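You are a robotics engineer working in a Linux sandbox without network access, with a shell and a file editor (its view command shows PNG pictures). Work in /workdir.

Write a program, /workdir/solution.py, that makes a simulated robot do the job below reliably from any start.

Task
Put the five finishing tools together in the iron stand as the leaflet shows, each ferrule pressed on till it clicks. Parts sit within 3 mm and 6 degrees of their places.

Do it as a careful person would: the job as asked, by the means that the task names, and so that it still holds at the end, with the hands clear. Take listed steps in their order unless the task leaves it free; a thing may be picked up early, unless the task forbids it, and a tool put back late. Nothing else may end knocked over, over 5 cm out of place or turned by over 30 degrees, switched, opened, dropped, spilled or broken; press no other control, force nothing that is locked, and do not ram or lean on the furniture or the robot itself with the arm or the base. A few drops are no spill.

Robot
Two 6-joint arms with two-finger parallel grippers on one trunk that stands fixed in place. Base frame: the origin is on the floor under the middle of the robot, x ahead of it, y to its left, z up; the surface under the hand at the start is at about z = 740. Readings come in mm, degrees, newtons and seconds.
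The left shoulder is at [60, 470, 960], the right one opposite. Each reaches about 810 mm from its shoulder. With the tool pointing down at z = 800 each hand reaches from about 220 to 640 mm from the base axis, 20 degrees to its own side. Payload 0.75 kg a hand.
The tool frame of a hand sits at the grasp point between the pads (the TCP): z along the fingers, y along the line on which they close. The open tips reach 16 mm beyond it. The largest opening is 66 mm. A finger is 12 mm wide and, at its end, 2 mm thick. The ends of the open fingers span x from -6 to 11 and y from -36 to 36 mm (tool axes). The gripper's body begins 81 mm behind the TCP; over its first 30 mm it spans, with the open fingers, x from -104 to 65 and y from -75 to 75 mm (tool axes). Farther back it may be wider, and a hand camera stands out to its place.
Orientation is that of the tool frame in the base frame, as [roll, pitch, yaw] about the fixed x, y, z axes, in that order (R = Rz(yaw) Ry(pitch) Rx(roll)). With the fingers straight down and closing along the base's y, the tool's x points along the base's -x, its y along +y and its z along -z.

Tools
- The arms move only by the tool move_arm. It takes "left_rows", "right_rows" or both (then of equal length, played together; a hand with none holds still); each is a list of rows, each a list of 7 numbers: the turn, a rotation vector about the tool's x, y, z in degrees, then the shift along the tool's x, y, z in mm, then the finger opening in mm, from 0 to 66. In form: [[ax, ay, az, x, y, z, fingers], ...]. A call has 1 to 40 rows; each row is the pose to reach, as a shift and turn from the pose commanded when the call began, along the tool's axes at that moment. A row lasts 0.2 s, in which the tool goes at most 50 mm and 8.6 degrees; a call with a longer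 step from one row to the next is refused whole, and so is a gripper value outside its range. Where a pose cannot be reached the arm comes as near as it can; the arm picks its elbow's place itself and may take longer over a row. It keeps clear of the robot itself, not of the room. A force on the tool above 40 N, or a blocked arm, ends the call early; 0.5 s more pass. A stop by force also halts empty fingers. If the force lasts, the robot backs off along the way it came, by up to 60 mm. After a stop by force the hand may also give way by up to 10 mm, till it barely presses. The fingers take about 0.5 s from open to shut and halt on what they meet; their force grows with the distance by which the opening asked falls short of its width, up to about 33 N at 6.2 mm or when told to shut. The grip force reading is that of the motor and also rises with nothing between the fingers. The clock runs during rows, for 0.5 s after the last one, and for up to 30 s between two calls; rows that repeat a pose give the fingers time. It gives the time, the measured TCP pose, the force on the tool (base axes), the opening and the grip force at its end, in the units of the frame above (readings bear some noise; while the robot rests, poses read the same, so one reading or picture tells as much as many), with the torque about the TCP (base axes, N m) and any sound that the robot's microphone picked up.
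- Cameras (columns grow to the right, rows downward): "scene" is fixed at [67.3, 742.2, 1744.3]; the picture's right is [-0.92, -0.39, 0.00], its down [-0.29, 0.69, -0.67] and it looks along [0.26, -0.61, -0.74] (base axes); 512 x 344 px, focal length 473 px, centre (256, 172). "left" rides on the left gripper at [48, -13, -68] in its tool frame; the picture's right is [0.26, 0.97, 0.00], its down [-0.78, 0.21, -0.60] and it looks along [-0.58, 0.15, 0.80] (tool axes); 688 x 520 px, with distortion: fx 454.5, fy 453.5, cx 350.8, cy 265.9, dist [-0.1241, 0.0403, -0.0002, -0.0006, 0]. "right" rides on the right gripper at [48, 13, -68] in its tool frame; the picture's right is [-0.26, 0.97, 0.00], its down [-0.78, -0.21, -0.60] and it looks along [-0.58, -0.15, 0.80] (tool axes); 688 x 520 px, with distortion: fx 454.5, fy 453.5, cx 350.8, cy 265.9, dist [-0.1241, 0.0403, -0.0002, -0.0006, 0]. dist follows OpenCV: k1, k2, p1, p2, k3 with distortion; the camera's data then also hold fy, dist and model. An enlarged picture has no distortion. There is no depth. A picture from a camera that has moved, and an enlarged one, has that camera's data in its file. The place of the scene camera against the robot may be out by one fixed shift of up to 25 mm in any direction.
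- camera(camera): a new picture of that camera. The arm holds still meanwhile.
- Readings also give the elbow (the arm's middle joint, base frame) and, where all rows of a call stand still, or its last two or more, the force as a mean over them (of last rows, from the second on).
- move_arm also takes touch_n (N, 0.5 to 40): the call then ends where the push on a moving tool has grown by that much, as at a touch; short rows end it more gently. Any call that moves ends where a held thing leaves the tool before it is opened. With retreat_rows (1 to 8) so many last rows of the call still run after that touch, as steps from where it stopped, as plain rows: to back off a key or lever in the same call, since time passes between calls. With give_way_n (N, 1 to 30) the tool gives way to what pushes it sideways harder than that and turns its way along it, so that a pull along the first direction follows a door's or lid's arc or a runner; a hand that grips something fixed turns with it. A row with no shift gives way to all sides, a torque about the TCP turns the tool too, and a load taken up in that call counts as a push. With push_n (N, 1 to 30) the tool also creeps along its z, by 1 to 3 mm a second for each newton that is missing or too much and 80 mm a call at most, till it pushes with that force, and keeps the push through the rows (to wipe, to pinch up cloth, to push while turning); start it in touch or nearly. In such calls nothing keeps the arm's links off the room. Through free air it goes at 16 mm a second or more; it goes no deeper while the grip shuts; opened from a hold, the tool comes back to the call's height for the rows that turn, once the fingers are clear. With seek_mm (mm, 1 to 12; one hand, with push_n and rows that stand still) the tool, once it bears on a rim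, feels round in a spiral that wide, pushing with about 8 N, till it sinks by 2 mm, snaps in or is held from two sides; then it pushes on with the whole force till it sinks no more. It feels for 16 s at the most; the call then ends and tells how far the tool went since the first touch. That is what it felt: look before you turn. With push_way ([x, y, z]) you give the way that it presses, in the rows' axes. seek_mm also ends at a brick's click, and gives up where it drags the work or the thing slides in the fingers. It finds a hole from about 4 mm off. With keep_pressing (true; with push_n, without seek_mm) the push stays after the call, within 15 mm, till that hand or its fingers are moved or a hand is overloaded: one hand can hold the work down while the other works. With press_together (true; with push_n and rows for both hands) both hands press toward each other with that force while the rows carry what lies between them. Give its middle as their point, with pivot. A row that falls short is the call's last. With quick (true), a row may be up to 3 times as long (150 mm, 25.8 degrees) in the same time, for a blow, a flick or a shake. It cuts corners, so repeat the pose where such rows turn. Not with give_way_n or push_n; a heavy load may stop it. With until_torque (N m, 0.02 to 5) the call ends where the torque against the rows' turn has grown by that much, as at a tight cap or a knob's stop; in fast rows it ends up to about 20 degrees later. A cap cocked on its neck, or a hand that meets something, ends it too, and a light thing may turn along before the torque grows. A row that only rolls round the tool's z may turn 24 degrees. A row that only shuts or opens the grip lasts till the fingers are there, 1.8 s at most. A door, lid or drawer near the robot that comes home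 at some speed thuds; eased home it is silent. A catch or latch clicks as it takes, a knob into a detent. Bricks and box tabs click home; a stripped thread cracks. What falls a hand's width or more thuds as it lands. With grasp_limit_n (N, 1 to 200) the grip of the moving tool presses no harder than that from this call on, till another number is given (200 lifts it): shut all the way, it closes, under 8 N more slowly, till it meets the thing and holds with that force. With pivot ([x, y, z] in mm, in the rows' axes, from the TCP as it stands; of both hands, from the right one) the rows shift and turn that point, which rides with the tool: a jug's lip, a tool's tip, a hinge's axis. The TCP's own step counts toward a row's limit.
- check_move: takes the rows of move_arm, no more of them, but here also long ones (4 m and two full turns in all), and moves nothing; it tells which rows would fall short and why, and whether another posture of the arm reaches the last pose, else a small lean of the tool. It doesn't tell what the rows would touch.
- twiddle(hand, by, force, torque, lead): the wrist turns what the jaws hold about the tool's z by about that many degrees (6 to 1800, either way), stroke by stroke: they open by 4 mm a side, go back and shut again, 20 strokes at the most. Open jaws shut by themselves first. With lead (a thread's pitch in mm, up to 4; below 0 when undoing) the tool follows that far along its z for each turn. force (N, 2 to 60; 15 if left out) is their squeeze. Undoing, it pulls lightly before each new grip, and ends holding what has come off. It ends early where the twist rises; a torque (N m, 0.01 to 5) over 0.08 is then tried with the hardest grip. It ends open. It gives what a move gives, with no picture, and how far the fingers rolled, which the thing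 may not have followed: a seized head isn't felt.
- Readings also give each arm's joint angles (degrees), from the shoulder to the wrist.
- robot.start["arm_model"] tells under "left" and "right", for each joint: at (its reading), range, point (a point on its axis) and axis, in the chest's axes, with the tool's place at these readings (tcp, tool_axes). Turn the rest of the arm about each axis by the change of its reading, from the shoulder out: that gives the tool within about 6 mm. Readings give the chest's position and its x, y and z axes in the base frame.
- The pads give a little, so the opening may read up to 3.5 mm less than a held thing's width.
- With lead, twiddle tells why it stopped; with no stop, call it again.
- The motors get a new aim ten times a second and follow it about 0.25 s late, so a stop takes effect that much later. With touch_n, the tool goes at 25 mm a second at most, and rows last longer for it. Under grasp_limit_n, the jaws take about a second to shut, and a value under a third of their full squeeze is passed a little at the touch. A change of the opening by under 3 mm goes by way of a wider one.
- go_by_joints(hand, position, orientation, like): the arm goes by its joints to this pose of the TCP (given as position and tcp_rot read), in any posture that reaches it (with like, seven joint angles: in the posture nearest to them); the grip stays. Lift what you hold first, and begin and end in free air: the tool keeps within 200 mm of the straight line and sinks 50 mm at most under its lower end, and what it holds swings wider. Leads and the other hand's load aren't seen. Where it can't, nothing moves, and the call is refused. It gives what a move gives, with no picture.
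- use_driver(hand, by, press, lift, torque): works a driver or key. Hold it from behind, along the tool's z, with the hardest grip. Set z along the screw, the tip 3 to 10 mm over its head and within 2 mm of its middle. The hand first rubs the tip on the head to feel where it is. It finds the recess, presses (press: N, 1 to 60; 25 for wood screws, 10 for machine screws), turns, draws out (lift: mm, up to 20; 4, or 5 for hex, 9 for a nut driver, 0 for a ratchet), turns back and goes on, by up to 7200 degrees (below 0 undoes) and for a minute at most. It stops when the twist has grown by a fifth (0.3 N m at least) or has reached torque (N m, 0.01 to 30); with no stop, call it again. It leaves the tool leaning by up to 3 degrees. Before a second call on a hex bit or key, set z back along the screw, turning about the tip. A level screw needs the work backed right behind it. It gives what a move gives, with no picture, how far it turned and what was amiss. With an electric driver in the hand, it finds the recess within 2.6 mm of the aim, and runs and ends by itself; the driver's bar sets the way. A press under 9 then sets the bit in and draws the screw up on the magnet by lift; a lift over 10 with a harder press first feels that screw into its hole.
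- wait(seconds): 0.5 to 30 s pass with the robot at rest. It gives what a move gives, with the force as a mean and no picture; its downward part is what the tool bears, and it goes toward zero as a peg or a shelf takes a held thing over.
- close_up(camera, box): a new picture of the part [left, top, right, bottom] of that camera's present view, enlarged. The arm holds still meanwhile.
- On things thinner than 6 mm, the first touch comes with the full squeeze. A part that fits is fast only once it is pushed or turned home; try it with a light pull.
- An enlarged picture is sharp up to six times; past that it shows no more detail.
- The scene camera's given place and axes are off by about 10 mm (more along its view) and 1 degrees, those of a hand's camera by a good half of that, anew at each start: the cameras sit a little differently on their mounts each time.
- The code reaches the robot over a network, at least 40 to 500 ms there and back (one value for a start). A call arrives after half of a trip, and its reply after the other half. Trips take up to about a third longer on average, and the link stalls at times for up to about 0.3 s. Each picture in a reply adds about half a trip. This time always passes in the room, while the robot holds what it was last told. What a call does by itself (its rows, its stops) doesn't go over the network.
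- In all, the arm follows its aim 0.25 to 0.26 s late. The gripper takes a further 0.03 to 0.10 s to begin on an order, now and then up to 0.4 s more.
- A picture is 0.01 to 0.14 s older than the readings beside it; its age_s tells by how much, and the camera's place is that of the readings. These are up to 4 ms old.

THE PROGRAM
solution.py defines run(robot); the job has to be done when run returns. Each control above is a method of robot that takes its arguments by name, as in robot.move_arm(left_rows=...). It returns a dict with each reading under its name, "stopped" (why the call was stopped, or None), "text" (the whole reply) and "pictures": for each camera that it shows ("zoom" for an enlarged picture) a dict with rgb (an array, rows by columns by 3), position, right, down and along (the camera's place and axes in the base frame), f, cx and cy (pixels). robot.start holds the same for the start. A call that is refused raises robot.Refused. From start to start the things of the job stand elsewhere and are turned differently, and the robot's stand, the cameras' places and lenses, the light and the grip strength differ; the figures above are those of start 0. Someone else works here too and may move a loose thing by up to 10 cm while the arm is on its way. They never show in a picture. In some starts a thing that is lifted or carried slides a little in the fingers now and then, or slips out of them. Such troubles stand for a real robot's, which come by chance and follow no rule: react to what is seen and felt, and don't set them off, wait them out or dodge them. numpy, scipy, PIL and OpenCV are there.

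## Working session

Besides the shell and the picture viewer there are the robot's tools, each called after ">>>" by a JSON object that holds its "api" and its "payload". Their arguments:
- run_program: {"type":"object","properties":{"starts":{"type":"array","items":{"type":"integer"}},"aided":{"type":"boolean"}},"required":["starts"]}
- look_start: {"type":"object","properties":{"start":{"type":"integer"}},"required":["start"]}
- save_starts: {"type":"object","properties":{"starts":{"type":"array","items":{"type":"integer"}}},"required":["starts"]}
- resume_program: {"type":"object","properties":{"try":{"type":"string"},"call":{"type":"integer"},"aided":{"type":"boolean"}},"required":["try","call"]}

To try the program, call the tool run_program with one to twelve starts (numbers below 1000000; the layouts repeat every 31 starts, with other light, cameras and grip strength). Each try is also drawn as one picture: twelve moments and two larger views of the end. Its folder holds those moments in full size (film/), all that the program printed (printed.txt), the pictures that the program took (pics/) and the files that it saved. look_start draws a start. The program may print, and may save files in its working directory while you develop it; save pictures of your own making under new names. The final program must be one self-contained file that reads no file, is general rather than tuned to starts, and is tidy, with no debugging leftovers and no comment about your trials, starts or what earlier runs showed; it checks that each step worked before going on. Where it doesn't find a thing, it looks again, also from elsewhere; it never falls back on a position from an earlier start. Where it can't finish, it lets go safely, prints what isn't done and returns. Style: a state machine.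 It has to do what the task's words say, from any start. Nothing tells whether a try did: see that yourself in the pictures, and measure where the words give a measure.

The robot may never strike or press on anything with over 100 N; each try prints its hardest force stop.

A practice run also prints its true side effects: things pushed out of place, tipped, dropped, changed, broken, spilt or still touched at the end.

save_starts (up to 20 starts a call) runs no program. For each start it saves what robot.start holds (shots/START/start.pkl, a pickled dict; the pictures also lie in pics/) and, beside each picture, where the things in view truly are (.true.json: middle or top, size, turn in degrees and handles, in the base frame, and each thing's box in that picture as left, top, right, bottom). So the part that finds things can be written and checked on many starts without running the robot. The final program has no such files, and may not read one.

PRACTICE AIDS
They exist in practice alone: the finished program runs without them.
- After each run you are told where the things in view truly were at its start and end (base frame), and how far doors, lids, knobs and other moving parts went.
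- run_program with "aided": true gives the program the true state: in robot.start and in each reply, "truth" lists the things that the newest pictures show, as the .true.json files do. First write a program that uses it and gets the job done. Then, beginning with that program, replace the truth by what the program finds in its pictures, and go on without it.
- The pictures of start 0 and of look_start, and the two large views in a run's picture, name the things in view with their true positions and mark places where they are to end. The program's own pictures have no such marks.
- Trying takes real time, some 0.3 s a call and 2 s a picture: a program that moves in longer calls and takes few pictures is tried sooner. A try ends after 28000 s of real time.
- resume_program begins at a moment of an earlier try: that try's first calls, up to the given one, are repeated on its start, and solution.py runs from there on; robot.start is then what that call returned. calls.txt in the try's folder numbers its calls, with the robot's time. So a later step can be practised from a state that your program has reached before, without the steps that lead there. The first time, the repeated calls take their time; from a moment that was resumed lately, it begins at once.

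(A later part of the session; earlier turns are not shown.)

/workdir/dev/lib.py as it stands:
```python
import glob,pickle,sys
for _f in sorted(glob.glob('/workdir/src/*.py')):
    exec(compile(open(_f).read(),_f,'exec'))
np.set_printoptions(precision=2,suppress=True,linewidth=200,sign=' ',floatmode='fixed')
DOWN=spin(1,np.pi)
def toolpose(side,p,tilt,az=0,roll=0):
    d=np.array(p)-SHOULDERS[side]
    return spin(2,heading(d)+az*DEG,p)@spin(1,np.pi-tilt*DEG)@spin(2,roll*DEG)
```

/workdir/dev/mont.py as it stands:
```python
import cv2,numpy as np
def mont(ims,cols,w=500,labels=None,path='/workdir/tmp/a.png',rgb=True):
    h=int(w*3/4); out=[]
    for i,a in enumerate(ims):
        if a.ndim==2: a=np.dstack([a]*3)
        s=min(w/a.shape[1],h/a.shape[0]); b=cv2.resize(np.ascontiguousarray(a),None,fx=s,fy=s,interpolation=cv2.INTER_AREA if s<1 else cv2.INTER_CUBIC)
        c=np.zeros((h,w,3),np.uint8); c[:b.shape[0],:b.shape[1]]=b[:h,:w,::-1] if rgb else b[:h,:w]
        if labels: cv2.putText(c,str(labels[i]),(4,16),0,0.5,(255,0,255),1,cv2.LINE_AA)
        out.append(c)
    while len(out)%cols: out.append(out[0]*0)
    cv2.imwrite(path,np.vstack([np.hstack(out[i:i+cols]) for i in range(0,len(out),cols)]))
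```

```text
right 3 [ 45.92  41.17  49.87  20.71  76.47  19.85] [-0.02  0.22 -0.06  0.49 -0.06 -0.04] 75.4 None
right 3 [ 40.69  44.26  49.37  16.28  58.26  48.36] [ 0.01  0.14 -0.80 -0.07  0.12  0.05] 79.1 None
right 3 [ 34.62  33.63  63.19  10.98  61.54  52.52] [-0.04 -0.04  0.53  0.11 -0.11 -0.02] 82.5 None
right 3 [ 26.83  29.80  66.03   6.20  69.35  57.29] [-0.02  0.19 -0.01  0.09  0.16  0.01] 86.0 None
right 3 [  0.00 -15.00 105.00   0.00  90.00   0.00] [-0.15 -0.20  0.29 -0.22 -0.12  0.11] 91.0 None

start 27: the program ran to its end; ended at 78 s after 44 calls; force stops 0; side effects: none; picture: runs/017_start27/film.png
truly, at the start (base frame, mm): iron tool stand middle [538.0, 82.0, 757.0], turned -91.0 degrees; red handle middle [468.0, 18.0, 785.0], turned -148.0 degrees; star head middle [462.0, -216.0, 749.0], turned -124.0 degrees; yellow handle middle [609.0, 364.0, 785.0], turned 53.0 degrees; ring head middle [398.0, -76.0, 748.0], turned -70.0 degrees; green handle middle [398.0, 358.0, 785.0], turned 167.0 degrees; bar head middle [643.0, -191.0, 746.0], turned 15.0 degrees; blue handle middle [412.0, 154.0, 785.0], turned 49.0 degrees; cross head middle [630.0, 147.0, 748.0], turned 0.0 degrees; white handle middle [355.0, 53.0, 785.0], turned 83.0 degrees; triangle head middle [392.0, -155.0, 750.0], turned -176.0 degrees; ferrule middle [624.0, 31.0, 747.0], turned 33.0 degrees; ferrule middle [462.0, 117.0, 747.0], turned -66.0 degrees; ferrule middle [592.0, -27.0, 747.0], turned 75.0 degrees; ferrule middle [364.0, 246.0, 747.0], turned 66.0 degrees; letter m type middle [485.0, 420.0, 752.0], turned -90.0 degrees
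truly, at the end (base frame, mm): iron tool stand middle [538.0, 82.0, 757.0], turned -91.0 degrees; red handle middle [468.0, 18.0, 785.0], turned -148.0 degrees; star head middle [462.0, -216.0, 749.0], turned -124.0 degrees; yellow handle middle [609.0, 364.0, 785.0], turned 53.0 degrees; ring head middle [398.0, -76.0, 748.0], turned -70.0 degrees; green handle middle [398.0, 358.0, 785.0], turned 167.0 degrees; bar head middle [643.0, -191.0, 746.0], turned 15.0 degrees; blue handle middle [412.0, 154.0, 785.0], turned 49.0 degrees; cross head middle [630.0, 147.0, 748.0], turned 0.0 degrees; white handle middle [355.0, 53.0, 785.0], turned 83.0 degrees; triangle head middle [392.0, -155.0, 750.0], turned -176.0 degrees; ferrule middle [624.0, 31.0, 747.0], turned 33.0 degrees; ferrule middle [338.0, 159.0, 747.0], turned -61.0 degrees; ferrule middle [462.0, 117.0, 747.0], turned -66.0 degrees; ferrule middle [592.0, -27.0, 747.0], turned 75.0 degrees; ferrule middle [364.0, 246.0, 747.0], turned 66.0 degrees
[ -0.30 -14.38 104.25  -0.00  90.00  -0.50] 1.3
[  0.20 -14.30 104.17   0.00  90.37   0.30] 3.1
left 3 [-42.42  40.08  44.47  -6.18 100.60 -10.30] [-0.12 -0.45  0.51 -0.23 -0.35 -0.12] 7.6 None
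left 3 [-16.09  27.09  69.01 -21.22  95.19 -22.10] [-0.13  0.56 -0.80 -0.27  0.13 -0.20] 11.0 None
left 3 [  1.26  27.23  68.74 -21.57  94.62 -64.02] [-0.03  0.10  0.34 -0.62 -0.05  0.01] 14.8 None
left 3 [ -5.61   2.97 104.13 -15.34  91.53 -38.43] [ 0.28 -0.05  0.09 -0.38 -0.14  0.42] 18.0 None
left 3 [-28.74  11.98  92.07 -21.11  87.82 -59.22] [ 0.02  0.30 -0.56 -0.28  0.09 -0.20] 21.2 None
left 3 [-46.45  37.80  50.72 -22.10 101.22 -67.63] [-0.13 -0.46  0.37 -0.59 -0.26  0.02] 24.4 None
left 3 [-64.18  40.40  43.89  -7.84  97.56 -36.99] [ 0.06 -0.30  0.09  0.04 -0.48 -0.00] 27.8 None
left 3 [-47.71  37.17  53.43 -12.89  79.83 -26.18] [ 0.00  0.33 -0.43 -0.50  0.36 -0.01] 30.8 None
left 3 [-37.43  40.17  51.67 -10.45  66.40 -53.74] [ 0.00  0.26 -0.91 -0.05 -0.05 -0.26] 34.0 None
left 3 [-28.62  32.25  61.96  -6.09  70.94 -57.63] [ 0.19 -0.02  0.26 -0.12 -0.05  0.22] 36.8 None
left 3 [-14.79  21.60  79.37  -6.29  64.18 -57.26] [-0.29  0.10 -0.15  0.19  0.04  0.06] 39.8 None
left 3 [  0.00 -15.00 105.00   0.00  90.00   0.00] [ 0.08  0.11 -0.32  0.09  0.29 -0.10] 43.6 None
right 3 [ 49.33  39.65  45.97  -7.63  96.90 -31.98] [ 0.04 -0.23 -0.16 -0.38  0.09 -0.30] 48.2 None
right 3 [ 44.70  32.54  59.68 -21.51  98.56 -64.25] [-0.02  0.19 -0.19 -0.59  0.51  0.06] 51.2 None
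right 3 [ 57.12  13.02  90.39 -14.17  96.03 -35.82] [ 0.05 -0.01  0.14 -0.23 -0.23  0.12] 54.2 None
right 3 [ 69.91  29.29  65.14 -21.34  96.62 -63.12] [ 0.03 -0.06 -0.32 -0.57  0.28  0.22] 57.4 None
right 3 [ 68.31  42.18  41.40  -7.67  98.91 -32.31] [-0.09  0.17 -0.79 -0.11  0.39 -0.29] 60.6 None
right 3 [ 45.94  41.15  49.85  20.70  76.50  19.88] [-0.09 -0.18  0.76  0.52 -0.57 -0.47] 65.0 None
right 3 [ 40.72  44.28  49.30  16.25  58.31  48.40] [-0.15 -0.29  0.10  0.44 -0.42 -0.20] 68.2 None
right 3 [ 34.64  33.65  63.12  10.96  61.59  52.56] [-0.07 -0.05  0.47  0.32 -0.30 -0.26] 71.0 None
right 3 [ 26.85  29.83  65.94   6.19  69.40  57.33] [-0.17  0.16 -0.11 -0.08  0.42  0.08] 73.8 None
right 3 [  0.00 -15.00 105.00   0.00  90.00   0.00] [-0.12 -0.21 -0.17 -0.20  0.42 -0.18] 78.2 None

start 30: the program ran to its end; ended at 84 s after 44 calls; force stops 0; side effects: none; picture: runs/017_start30/film.png
truly, at the start (base frame, mm): iron tool stand middle [491.0, 78.0, 757.0], turned -93.0 degrees; red handle middle [570.0, 175.0, 785.0], turned 96.0 degrees; star head middle [510.0, -223.0, 749.0], turned 133.0 degrees; yellow handle middle [331.0, 165.0, 785.0], turned 91.0 degrees; ring head middle [467.0, -74.0, 748.0], turned -14.0 degrees; green handle middle [247.0, 167.0, 785.0], turned 57.0 degrees; bar head middle [406.0, 177.0, 746.0], turned 145.0 degrees; blue handle middle [316.0, 364.0, 785.0], turned -10.0 degrees; cross head middle [284.0, 49.0, 748.0], turned -170.0 degrees; white handle middle [305.0, 122.0, 785.0], turned 160.0 degrees; triangle head middle [376.0, 62.0, 750.0], turned 35.0 degrees; ferrule middle [576.0, -59.0, 747.0], turned 127.0 degrees; ferrule middle [362.0, -33.0, 747.0], turned 6.0 degrees; ferrule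 middle [393.0, 334.0, 747.0], turned -159.0 degrees; ferrule middle [399.0, -44.0, 747.0], turned 88.0 degrees; ferrule middle [560.0, -6.0, 747.0], turned 144.0 degrees
truly, at the end (base frame, mm): iron tool stand middle [491.0, 78.0, 757.0], turned -93.0 degrees; yellow handle middle [331.0, 165.0, 785.0], turned 91.0 degrees; ring head middle [467.0, -74.0, 748.0], turned -14.0 degrees; green handle middle [247.0, 167.0, 785.0], turned 57.0 degrees; bar head middle [406.0, 177.0, 746.0], turned 145.0 degrees; blue handle middle [316.0, 364.0, 785.0], turned -10.0 degrees; cross head middle [284.0, 49.0, 748.0], turned -170.0 degrees; white handle middle [305.0, 122.0, 785.0], turned 160.0 degrees; triangle head middle [376.0, 62.0, 750.0], turned 35.0 degrees; ferrule middle [576.0, -59.0, 747.0], turned 127.0 degrees; ferrule middle [362.0, -33.0, 747.0], turned 6.0 degrees; ferrule middle [393.0, 334.0, 747.0], turned -159.0 degrees; ferrule middle [399.0, -44.0, 747.0], turned 88.0 degrees; ferrule middle [560.0, -6.0, 747.0], turned 144.0 degrees; red wedge middle [435.0, 495.0, 751.0], turned -90.0 degrees; brown mailer left inner wall middle [285.0, -519.0, 741.0], turned to -0.0 degrees (shut 90.0, open 0.0)
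truly, parts that move: brown mailer left inner wall turns from 90 (shut) to 0 (open) degrees: -0 at the start, -0 to -0 on the way, -0 at the end
[ -0.19 -14.22 104.26   0.01  90.28  -0.50] 1.6
[  0.10 -14.30 104.25   0.11  90.21  -0.08] 3.6
left 3 [-42.48  39.45  45.34  -6.18 100.35 -10.33] [-0.17 -0.26 -0.20 -0.32 -0.01 -0.38] 8.1 None
left 3 [-16.16  26.69  69.32 -21.23  95.24 -22.20] [ 0.17 -0.00  0.01 -0.46 -0.02  0.08] 11.7 None
left 3 [  1.08  27.10  68.59 -21.61  94.81 -64.29] [ 0.04  0.02 -0.41 -0.58 -0.24  0.09] 15.9 None
left 3 [ -5.81   2.70 104.10 -15.40  91.77 -38.69] [-0.06 -0.09 -0.03 -0.09 -0.02 -0.22] 19.3 None
left 3 [-28.95  11.82  91.93 -21.15  88.03 -59.52] [-0.11 -0.21  0.04 -0.43 -0.34  0.12] 22.8 None
left 3 [-46.62  37.71  50.52 -22.15 101.42 -67.89] [-0.03 -0.52  0.67 -0.53 -0.33  0.19] 26.2 None
left 3 [-64.33  39.92  44.50  -7.84  97.41 -37.12] [-0.09 -0.30 -0.00  0.05 -0.33  0.03] 29.8 None
left 3 [-47.83  36.62  54.20 -12.88  79.59 -26.24] [ 0.05  0.15  0.07 -0.41 -0.02  0.05] 33.1 None
left 3 [-37.62  39.77  52.19 -10.38  66.24 -53.92] [ 0.09 -0.25 -0.49 -0.12 -0.44  0.21] 36.5 None
left 3 [-28.84  31.96  62.25  -6.03  70.91 -57.86] [-0.03  0.04  0.24 -0.05 -0.02 -0.13] 39.5 None
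left 3 [-15.03  21.34  79.57  -6.21  64.21 -57.53] [ 0.10  0.33 -0.41 -0.39  0.38  0.23] 42.8 None
left 3 [  0.00 -15.00 105.00   0.00  90.00   0.00] [ 0.10 -0.14 -0.01 -0.01  0.21  0.18] 46.8 None
right 3 [ 49.07  39.36  46.62  -7.64  96.50 -32.20] [-0.20  0.03 -0.67 -0.16  0.37 -0.18] 51.5 None
right 3 [ 44.40  32.65  59.53 -21.56  98.50 -64.55] [-0.11  0.23  0.10 -0.43  0.12  0.05] 54.8 None
right 3 [ 56.77  12.88  90.62 -14.28  95.86 -36.14] [ 0.12 -0.10  0.26 -0.22 -0.26  0.05] 58.0 None
right 3 [ 69.60  29.40  65.01 -21.40  96.54 -63.42] [-0.14  0.04 -0.30 -0.30  0.25  0.02] 61.4 None
right 3 [ 68.05  41.84  42.15  -7.67  98.47 -32.51] [ 0.04 -0.41  0.14 -0.21  0.09 -0.17] 64.9 None
right 3 [ 45.92  40.56  51.26  20.78  75.75  19.56] [ 0.01 -0.04  0.01  0.24  0.12 -0.05] 69.5 None
right 3 [ 40.82  43.82  50.50  16.33  57.56  48.27] [-0.02 -0.58  0.21  0.16 -0.67 -0.17] 72.9 None
right 3 [ 34.75  33.26  64.11  10.98  60.97  52.55] [-0.11  0.21 -0.00  0.11  0.04 -0.13] 75.9 None
right 3 [ 26.96  29.41  66.93   6.18  68.82  57.38] [ 0.02  0.10  0.17  0.01 -0.13  0.04] 78.9 None
right 3 [  0.00 -15.00 105.00   0.00  90.00   0.00] [ 0.08 -0.20  0.14 -0.02  0.11  0.30] 83.6 None
```

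```bash
cd /workdir
cat > dev/data.py <<'E'
from feas import *
from mont import mont
def load(s,run='017'):
    st,out=pickle.load(open(f'/workdir/runs/{run}_start{s}/out.pkl','rb'))
    for o in out: o['pic']['rgb']=cv2.imdecode(o['pic']['png'],1)
    class R: start=st
    return R,out
STARTS=[1,4,6,7,9,11,17,18,19,23,27,30]
E
cd dev; OMP_NUM_THREADS=1 python3 -c "
from data import *
R,out=load(1); mont([o['pic']['rgb'] for o in out],5,400,[o['tag'] for o in out])"
```

```text
(no output)
```

View /workdir/tmp/a.png

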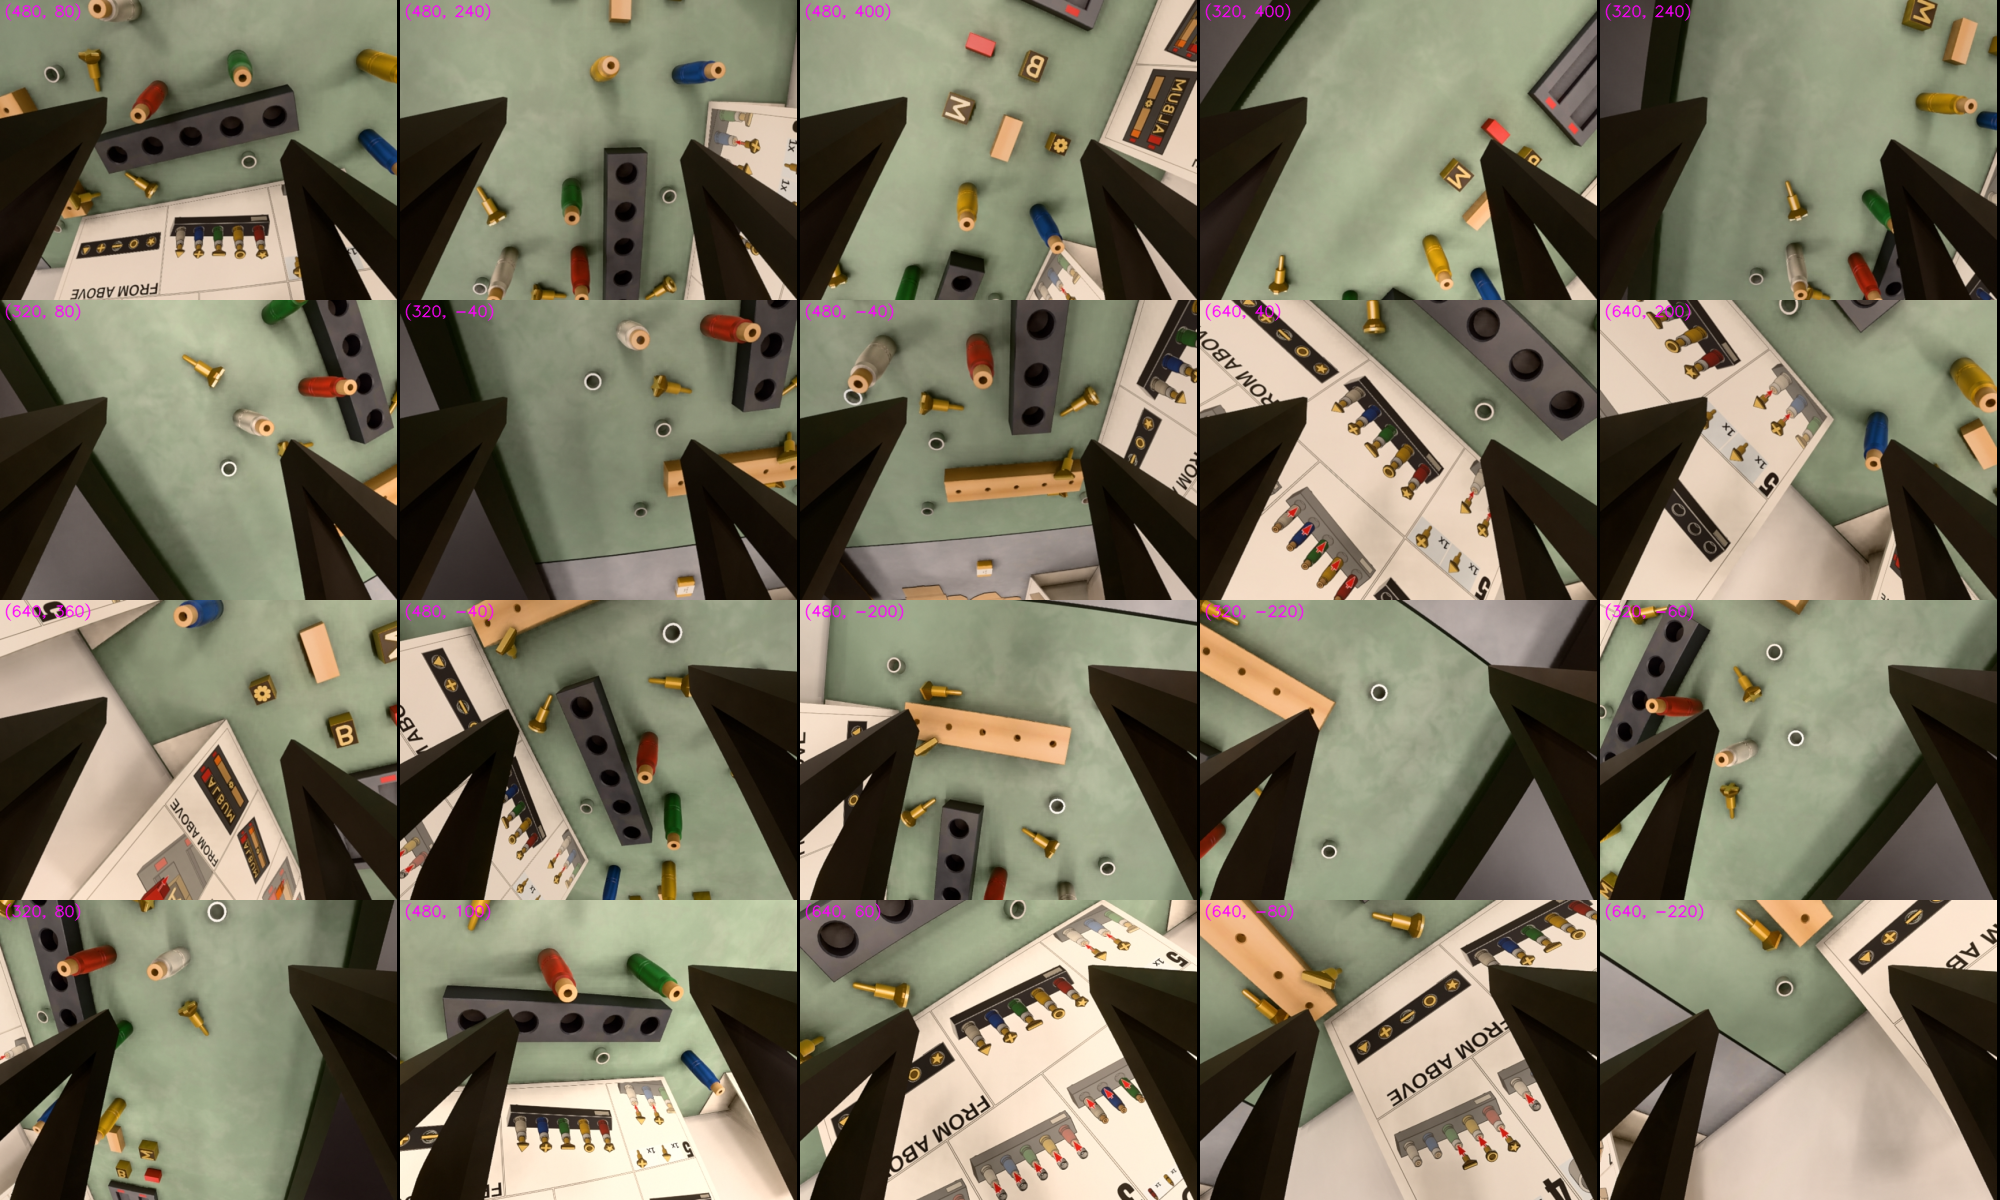

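```bash
cd /workdir; ls; ls src dev; wc -l src/*
```

```text
dev
pics
runs
shots
solution.py
src
start0
tmp
dev:
__pycache__
ba.py
base.py
cal0.py
data.py
exp.py
feas.py
kin0.py
layouts.pkl
lib.py
mont.py
shapes_p.py
stats.py

src:
a_math.py
b_shape.py
c_view.py
d_arm.py
e_models.py
f_belief.py
i_plan.py
  105 src/a_math.py
   87 src/b_shape.py
   81 src/c_view.py
  147 src/d_arm.py
  166 src/e_models.py
  145 src/f_belief.py
  246 src/i_plan.py
  977 total
```

```bash
cd /workdir; cat src/a_math.py src/b_shape.py src/c_view.py
```

```text
import itertools

import cv2
import numpy as np
from scipy.spatial import ConvexHull
from scipy.spatial.transform import Rotation

DEG = np.pi / 180
UP = np.array([0.0, 0.0, 1.0])
TABLE = 740.0


# ---------------------------------------------------------------------------------------------------------------------
# Rigid motions (4 x 4 matrices, mm and radians)
# ---------------------------------------------------------------------------------------------------------------------

def rot(vector):
    return cv2.Rodrigues(np.asarray(vector, float).reshape(3))[0]


def rotvec(R):
    angle = np.arccos(np.clip((np.trace(R) - 1) / 2, -1, 1))
    if angle > 3.0:
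        return cv2.Rodrigues(np.ascontiguousarray(R))[0].ravel()
    return np.array([R[2, 1] - R[1, 2], R[0, 2] - R[2, 0], R[1, 0] - R[0, 1]]) / (2 * np.sinc(angle / np.pi))


def rx(a):
    c, s = np.cos(a), np.sin(a)
    return np.array([[1, 0, 0], [0, c, -s], [0, s, c]])


def ry(a):
    c, s = np.cos(a), np.sin(a)
    return np.array([[c, 0, s], [0, 1, 0], [-s, 0, c]])


def rz(a):
    c, s = np.cos(a), np.sin(a)
    return np.array([[c, -s, 0], [s, c, 0], [0, 0, 1]])


def pose(R=None, p=(0, 0, 0)):
    T = np.eye(4)
    if R is not None:
        T[:3, :3] = R
    T[:3, 3] = p
    return T


def spin(axis, angle, origin=(0, 0, 0)):
    """Poses at an origin, turned about the x, y or z axis (0, 1, 2) by any array of angles."""
    i, j = (axis + 1) % 3, (axis + 2) % 3
    T = np.zeros((*np.shape(angle), 4, 4)) + pose(None, origin)
    T[..., i, i] = T[..., j, j] = np.cos(angle)
    T[..., j, i] = np.sin(angle)
    T[..., i, j] = -T[..., j, i]
    return T


def inv(T):
    return np.linalg.inv(T)


def apply(T, points):
    """One point or a list of points, moved by one pose or by each of many."""
    points = np.asarray(points, float)
    origin = T[..., :3, 3] if points.ndim == 1 else T[..., None, :3, 3]
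    return points @ np.swapaxes(T[..., :3, :3], -1, -2) + origin


def shifted(T, shift):
    return pose(None, shift) @ T


def nudged(T, step):
    """T shifted by step[:3] and turned about its own origin by step[3:], both in the axes of its parent."""
    return pose(rot(step[3:]) @ T[:3, :3], T[:3, 3] + step[:3])


def gap(A, B):
    """The step that nudges A onto B."""
    return np.r_[B[:3, 3] - A[:3, 3], rotvec(B[:3, :3] @ A[:3, :3].T)]


def norm(v):
    return np.linalg.norm(v, axis=-1)


def unit(v):
    return v / np.maximum(norm(v), 1e-12)[..., None]


def wrap(angle, period=2 * np.pi):
    return (angle + period / 2) % period - period / 2


def heading(v):
    return np.arctan2(v[1], v[0])


def turn_onto(a, b):
    """The least rotation that takes direction a to direction b."""
    axis = np.cross(a, b)
    return rot(unit(axis) * np.arctan2(norm(axis), a @ b))
# ---------------------------------------------------------------------------------------------------------------------
# Shapes: the edges that a camera sees, and convex hulls that hide things and bump into things
# ---------------------------------------------------------------------------------------------------------------------

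def circle(radius, count=32):
    a = np.arange(count) * 2 * np.pi / count
    return radius * np.c_[np.cos(a), np.sin(a)]


def rectangle(length, width):
    return np.array([[1, -1], [1, 1], [-1, 1], [-1, -1]]) * [length / 2, width / 2]


def level(outline, z):
    return np.c_[outline, np.full(len(outline), float(z))]


def hull_planes(points):
    planes = ConvexHull(points).equations
    return planes[np.unique(np.round(planes, 4), axis=0, return_index=True)[1]]


class Shape:
    def __init__(self):
        self.edges = np.zeros((0, 13))      # start, end, the normals of the two faces, 1 for a crease that shows
        self.hulls = []                     # each as its planes
        self.pieces = []                    # the same hulls, as their corners
        self.corners = np.zeros((0, 3))

    def add_edges(self, start, end, face1, face2, crease):
        rows = np.c_[start, end, face1, face2, np.broadcast_to(crease, len(start))]
        for row in rows[norm(end - start) > 1e-6]:
            cuts = np.linspace(row[:3], row[3:6], int(norm(row[3:6] - row[:3]) / 12) + 2)
            self.edges = np.r_[self.edges, np.c_[cuts[:-1], cuts[1:], np.tile(row[6:], (len(cuts) - 1, 1))]]

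    def loft(self, rings, creases=()):
        """A skin through level rings of equally many points, with two flat ends."""
        rings = np.array(rings)
        ahead = np.roll(rings, -1, 1)
        faces = unit(np.cross(ahead[1:] - rings[:-1], rings[1:] - ahead[:-1]))
        ends = [np.tile(UP * c, (rings.shape[1], 1)) for c in (-1, 1)]
        bands = [ends[0], *faces, ends[1]]
        for i, ring in enumerate(rings):
            self.add_edges(ring, ahead[i], bands[i], bands[i + 1], i in creases)
        for i, face in enumerate(faces):
            self.add_edges(rings[i], rings[i + 1], face, np.roll(face, 1, 0), False)
        return self

    def turned(self, profile, creases=()):
        return self.loft([level(circle(r), z) for r, z in profile], creases)

    def rim(self, radius, z, centre=(0, 0), facing=1):
        """The rim of a hole in a level face."""
        ring = level(circle(radius) + centre, z)
        face = np.tile(UP * facing, (len(ring), 1))
        self.add_edges(ring, np.roll(ring, -1, 0), face, face - level(circle(1e-3), 0), True)
        return self

    def solid(self, *rings):
        points = np.concatenate(rings)
        self.hulls.append(hull_planes(points))
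        self.pieces.append(points)
        self.corners = np.r_[self.corners, points]
        self.middle = (self.corners.min(0) + self.corners.max(0)) / 2
        self.radius = norm(self.corners - self.middle).max()
        return self

    def turned_solid(self, profile):
        return self.solid(*[level(circle(r, 16), z) for r, z in profile])

    def hides(self, eye, points, grow):
        """Which of the points (shape frame) lie behind or inside the shape, grown by so many mm."""
        hidden = np.zeros(len(points), bool)
        rays = points - eye
        nearest = eye + rays * np.clip(rays @ (self.middle - eye) / (rays ** 2).sum(1), 0, 1)[:, None]
        near = np.flatnonzero(norm(nearest - self.middle) < self.radius + abs(grow))
        for planes in self.hulls if len(near) else ():
            rate = rays[near] @ planes[:, :3].T
            cross = (grow - planes[:, :3] @ eye - planes[:, 3]) / np.where(abs(rate) < 1e-9, 1e-9, rate)
            enter = np.where(rate < 0, cross, 0).max(1)
            leave = np.where(rate >= 0, cross, 1).min(1)
            hidden[near] |= (enter < leave) & (enter < 1) & (leave > 0)
        return hidden

    def distance(self, points):
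        """A lower bound of the distance of points (shape frame) from the shape; negative inside."""
        return np.min([(points @ planes[:, :3].T + planes[:, 3]).max(-1) for planes in self.hulls], axis=0)
# ---------------------------------------------------------------------------------------------------------------------
# Pictures
# ---------------------------------------------------------------------------------------------------------------------

def sample(image, pixels):
    """The image's values at an array of (column, row) positions."""
    flat = np.ascontiguousarray(pixels, np.float32).reshape(-1, 2)
    count = len(flat)
    grid = np.r_[flat, np.zeros((-count % 256, 2), np.float32)].reshape(-1, 256, 2)
    values = cv2.remap(image, grid, None, cv2.INTER_LINEAR, borderMode=cv2.BORDER_REPLICATE)
    return values.reshape(-1, *image.shape[2:])[:count].reshape(*pixels.shape[:-1], *image.shape[2:])


class Picture:
    """An image with its lens. The camera's frame has x to the right, y down and z along the view."""

    def __init__(self, data):
        self.rgb = np.ascontiguousarray(data["rgb"])
        self.size = np.array(self.rgb.shape[1::-1])
        self.focal = np.array([data["f"], data.get("fy", data["f"])])
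        self.centre = np.array([data["cx"], data["cy"]]) - 0.5
        self.dist = np.array(data.get("dist", np.zeros(5)), float)
        u, _, v = np.linalg.svd(np.c_[data["right"], data["down"], data["along"]])
        self.given = pose(u @ v, data["position"])
        self.tone = np.sqrt(cv2.GaussianBlur(self.rgb.astype(np.float32), (0, 0), 0.7) + 6) * 16

    def project(self, points):
        flat = points[..., :2] / np.maximum(points[..., 2:], 1.0)
        x, y = flat[..., 0], flat[..., 1]
        k1, k2, p1, p2, _ = self.dist
        r2 = x * x + y * y
        gain = 1 + k1 * r2 + k2 * r2 * r2
        bent = np.stack([x * gain + 2 * p1 * x * y + p2 * (r2 + 2 * x * x),
                         y * gain + 2 * p2 * x * y + p1 * (r2 + 2 * y * y)], -1)
        return bent * self.focal + self.centre

    def rays(self, pixels):
        pixels = np.asarray(pixels, float)
        rays = np.concatenate([(pixels - self.centre) / self.focal, np.ones((*pixels.shape[:-1], 1))], -1)
        for _ in range(6):
            rays[..., :2] += (pixels - self.project(rays)) / self.focal
        return unit(rays)

    def inside(self, pixels, border=3):
        return ((pixels > border) & (pixels < self.size - 1 - border)).all(-1)

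    def outline(self, shape, T, spacing):
        """Points on the edges that show of a shape at pose T (camera frame): (shape frame), pixels, pixel normals."""
        eye = inv(T)[:3, 3]
        e = shape.edges
        facing1, facing2 = (((eye - e[:, :3]) * e[:, k:k + 3]).sum(1) > 0 for k in (6, 9))
        e = e[(facing1 != facing2) | (facing1 & (e[:, 12] > 0))]
        a, b = apply(T, e[:, :3]), apply(T, e[:, 3:6])
        ua, ub = self.project(a), self.project(b)
        length = norm(ub - ua) * (np.minimum(a[:, 2], b[:, 2]) > 15) * (self.inside(ua, -60) | self.inside(ub, -60))
        ends = np.cumsum(length)
        marks = np.arange(spacing / 2, ends[-1] if len(e) else 0, spacing)
        i = np.searchsorted(ends, marks)
        points = e[i, 3:6] + ((ends[i] - marks) / length[i])[:, None] * (e[i, :3] - e[i, 3:6])
        pixels = self.project(apply(T, points))
        normals = unit(ub[i] - ua[i])[:, ::-1] * [1, -1]
        outward = self.project(apply(T, points + 0.2 * (e[i, 6:9] + e[i, 9:12]))) - pixels
        normals *= np.where((outward * normals).sum(1) < 0, -1, 1)[:, None]
        keep = self.inside(pixels) & ~shape.hides(eye, points, -0.25)
        return points[keep], pixels[keep], normals[keep]

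    def edge_profile(self, pixels, normals, reach):
        """How strongly the colour changes at each whole step from -reach to reach along the normals."""
        steps = np.arange(-reach - 1, reach + 2)[None, :, None] * normals[:, None]
        along = normals[:, None, ::-1] * [1, -1]
        line = sum(sample(self.tone, pixels[:, None] + steps + k * along) for k in (-1.2, 0, 1.2)) / 3
        return norm(line[:, 2:] - line[:, :-2]) / 2

    def edge_candidates(self, pixels, normals, reach, count=4):
        """The strongest edges near each pixel: their offsets along the normal, and their strengths."""
        s = self.edge_profile(pixels, normals, reach)
        left, mid, right = s[:, :-2], s[:, 1:-1], s[:, 2:]
        peaks = np.where((mid > left) & (mid >= right), mid, 0)
        offsets = np.arange(1 - reach, reach) + 0.5 * (right - left) / np.maximum(2 * mid - left - right, 1e-3)
        best = np.argsort(-peaks, 1)[:, :count]
        return np.take_along_axis(offsets, best, 1), np.take_along_axis(peaks, best, 1)
```

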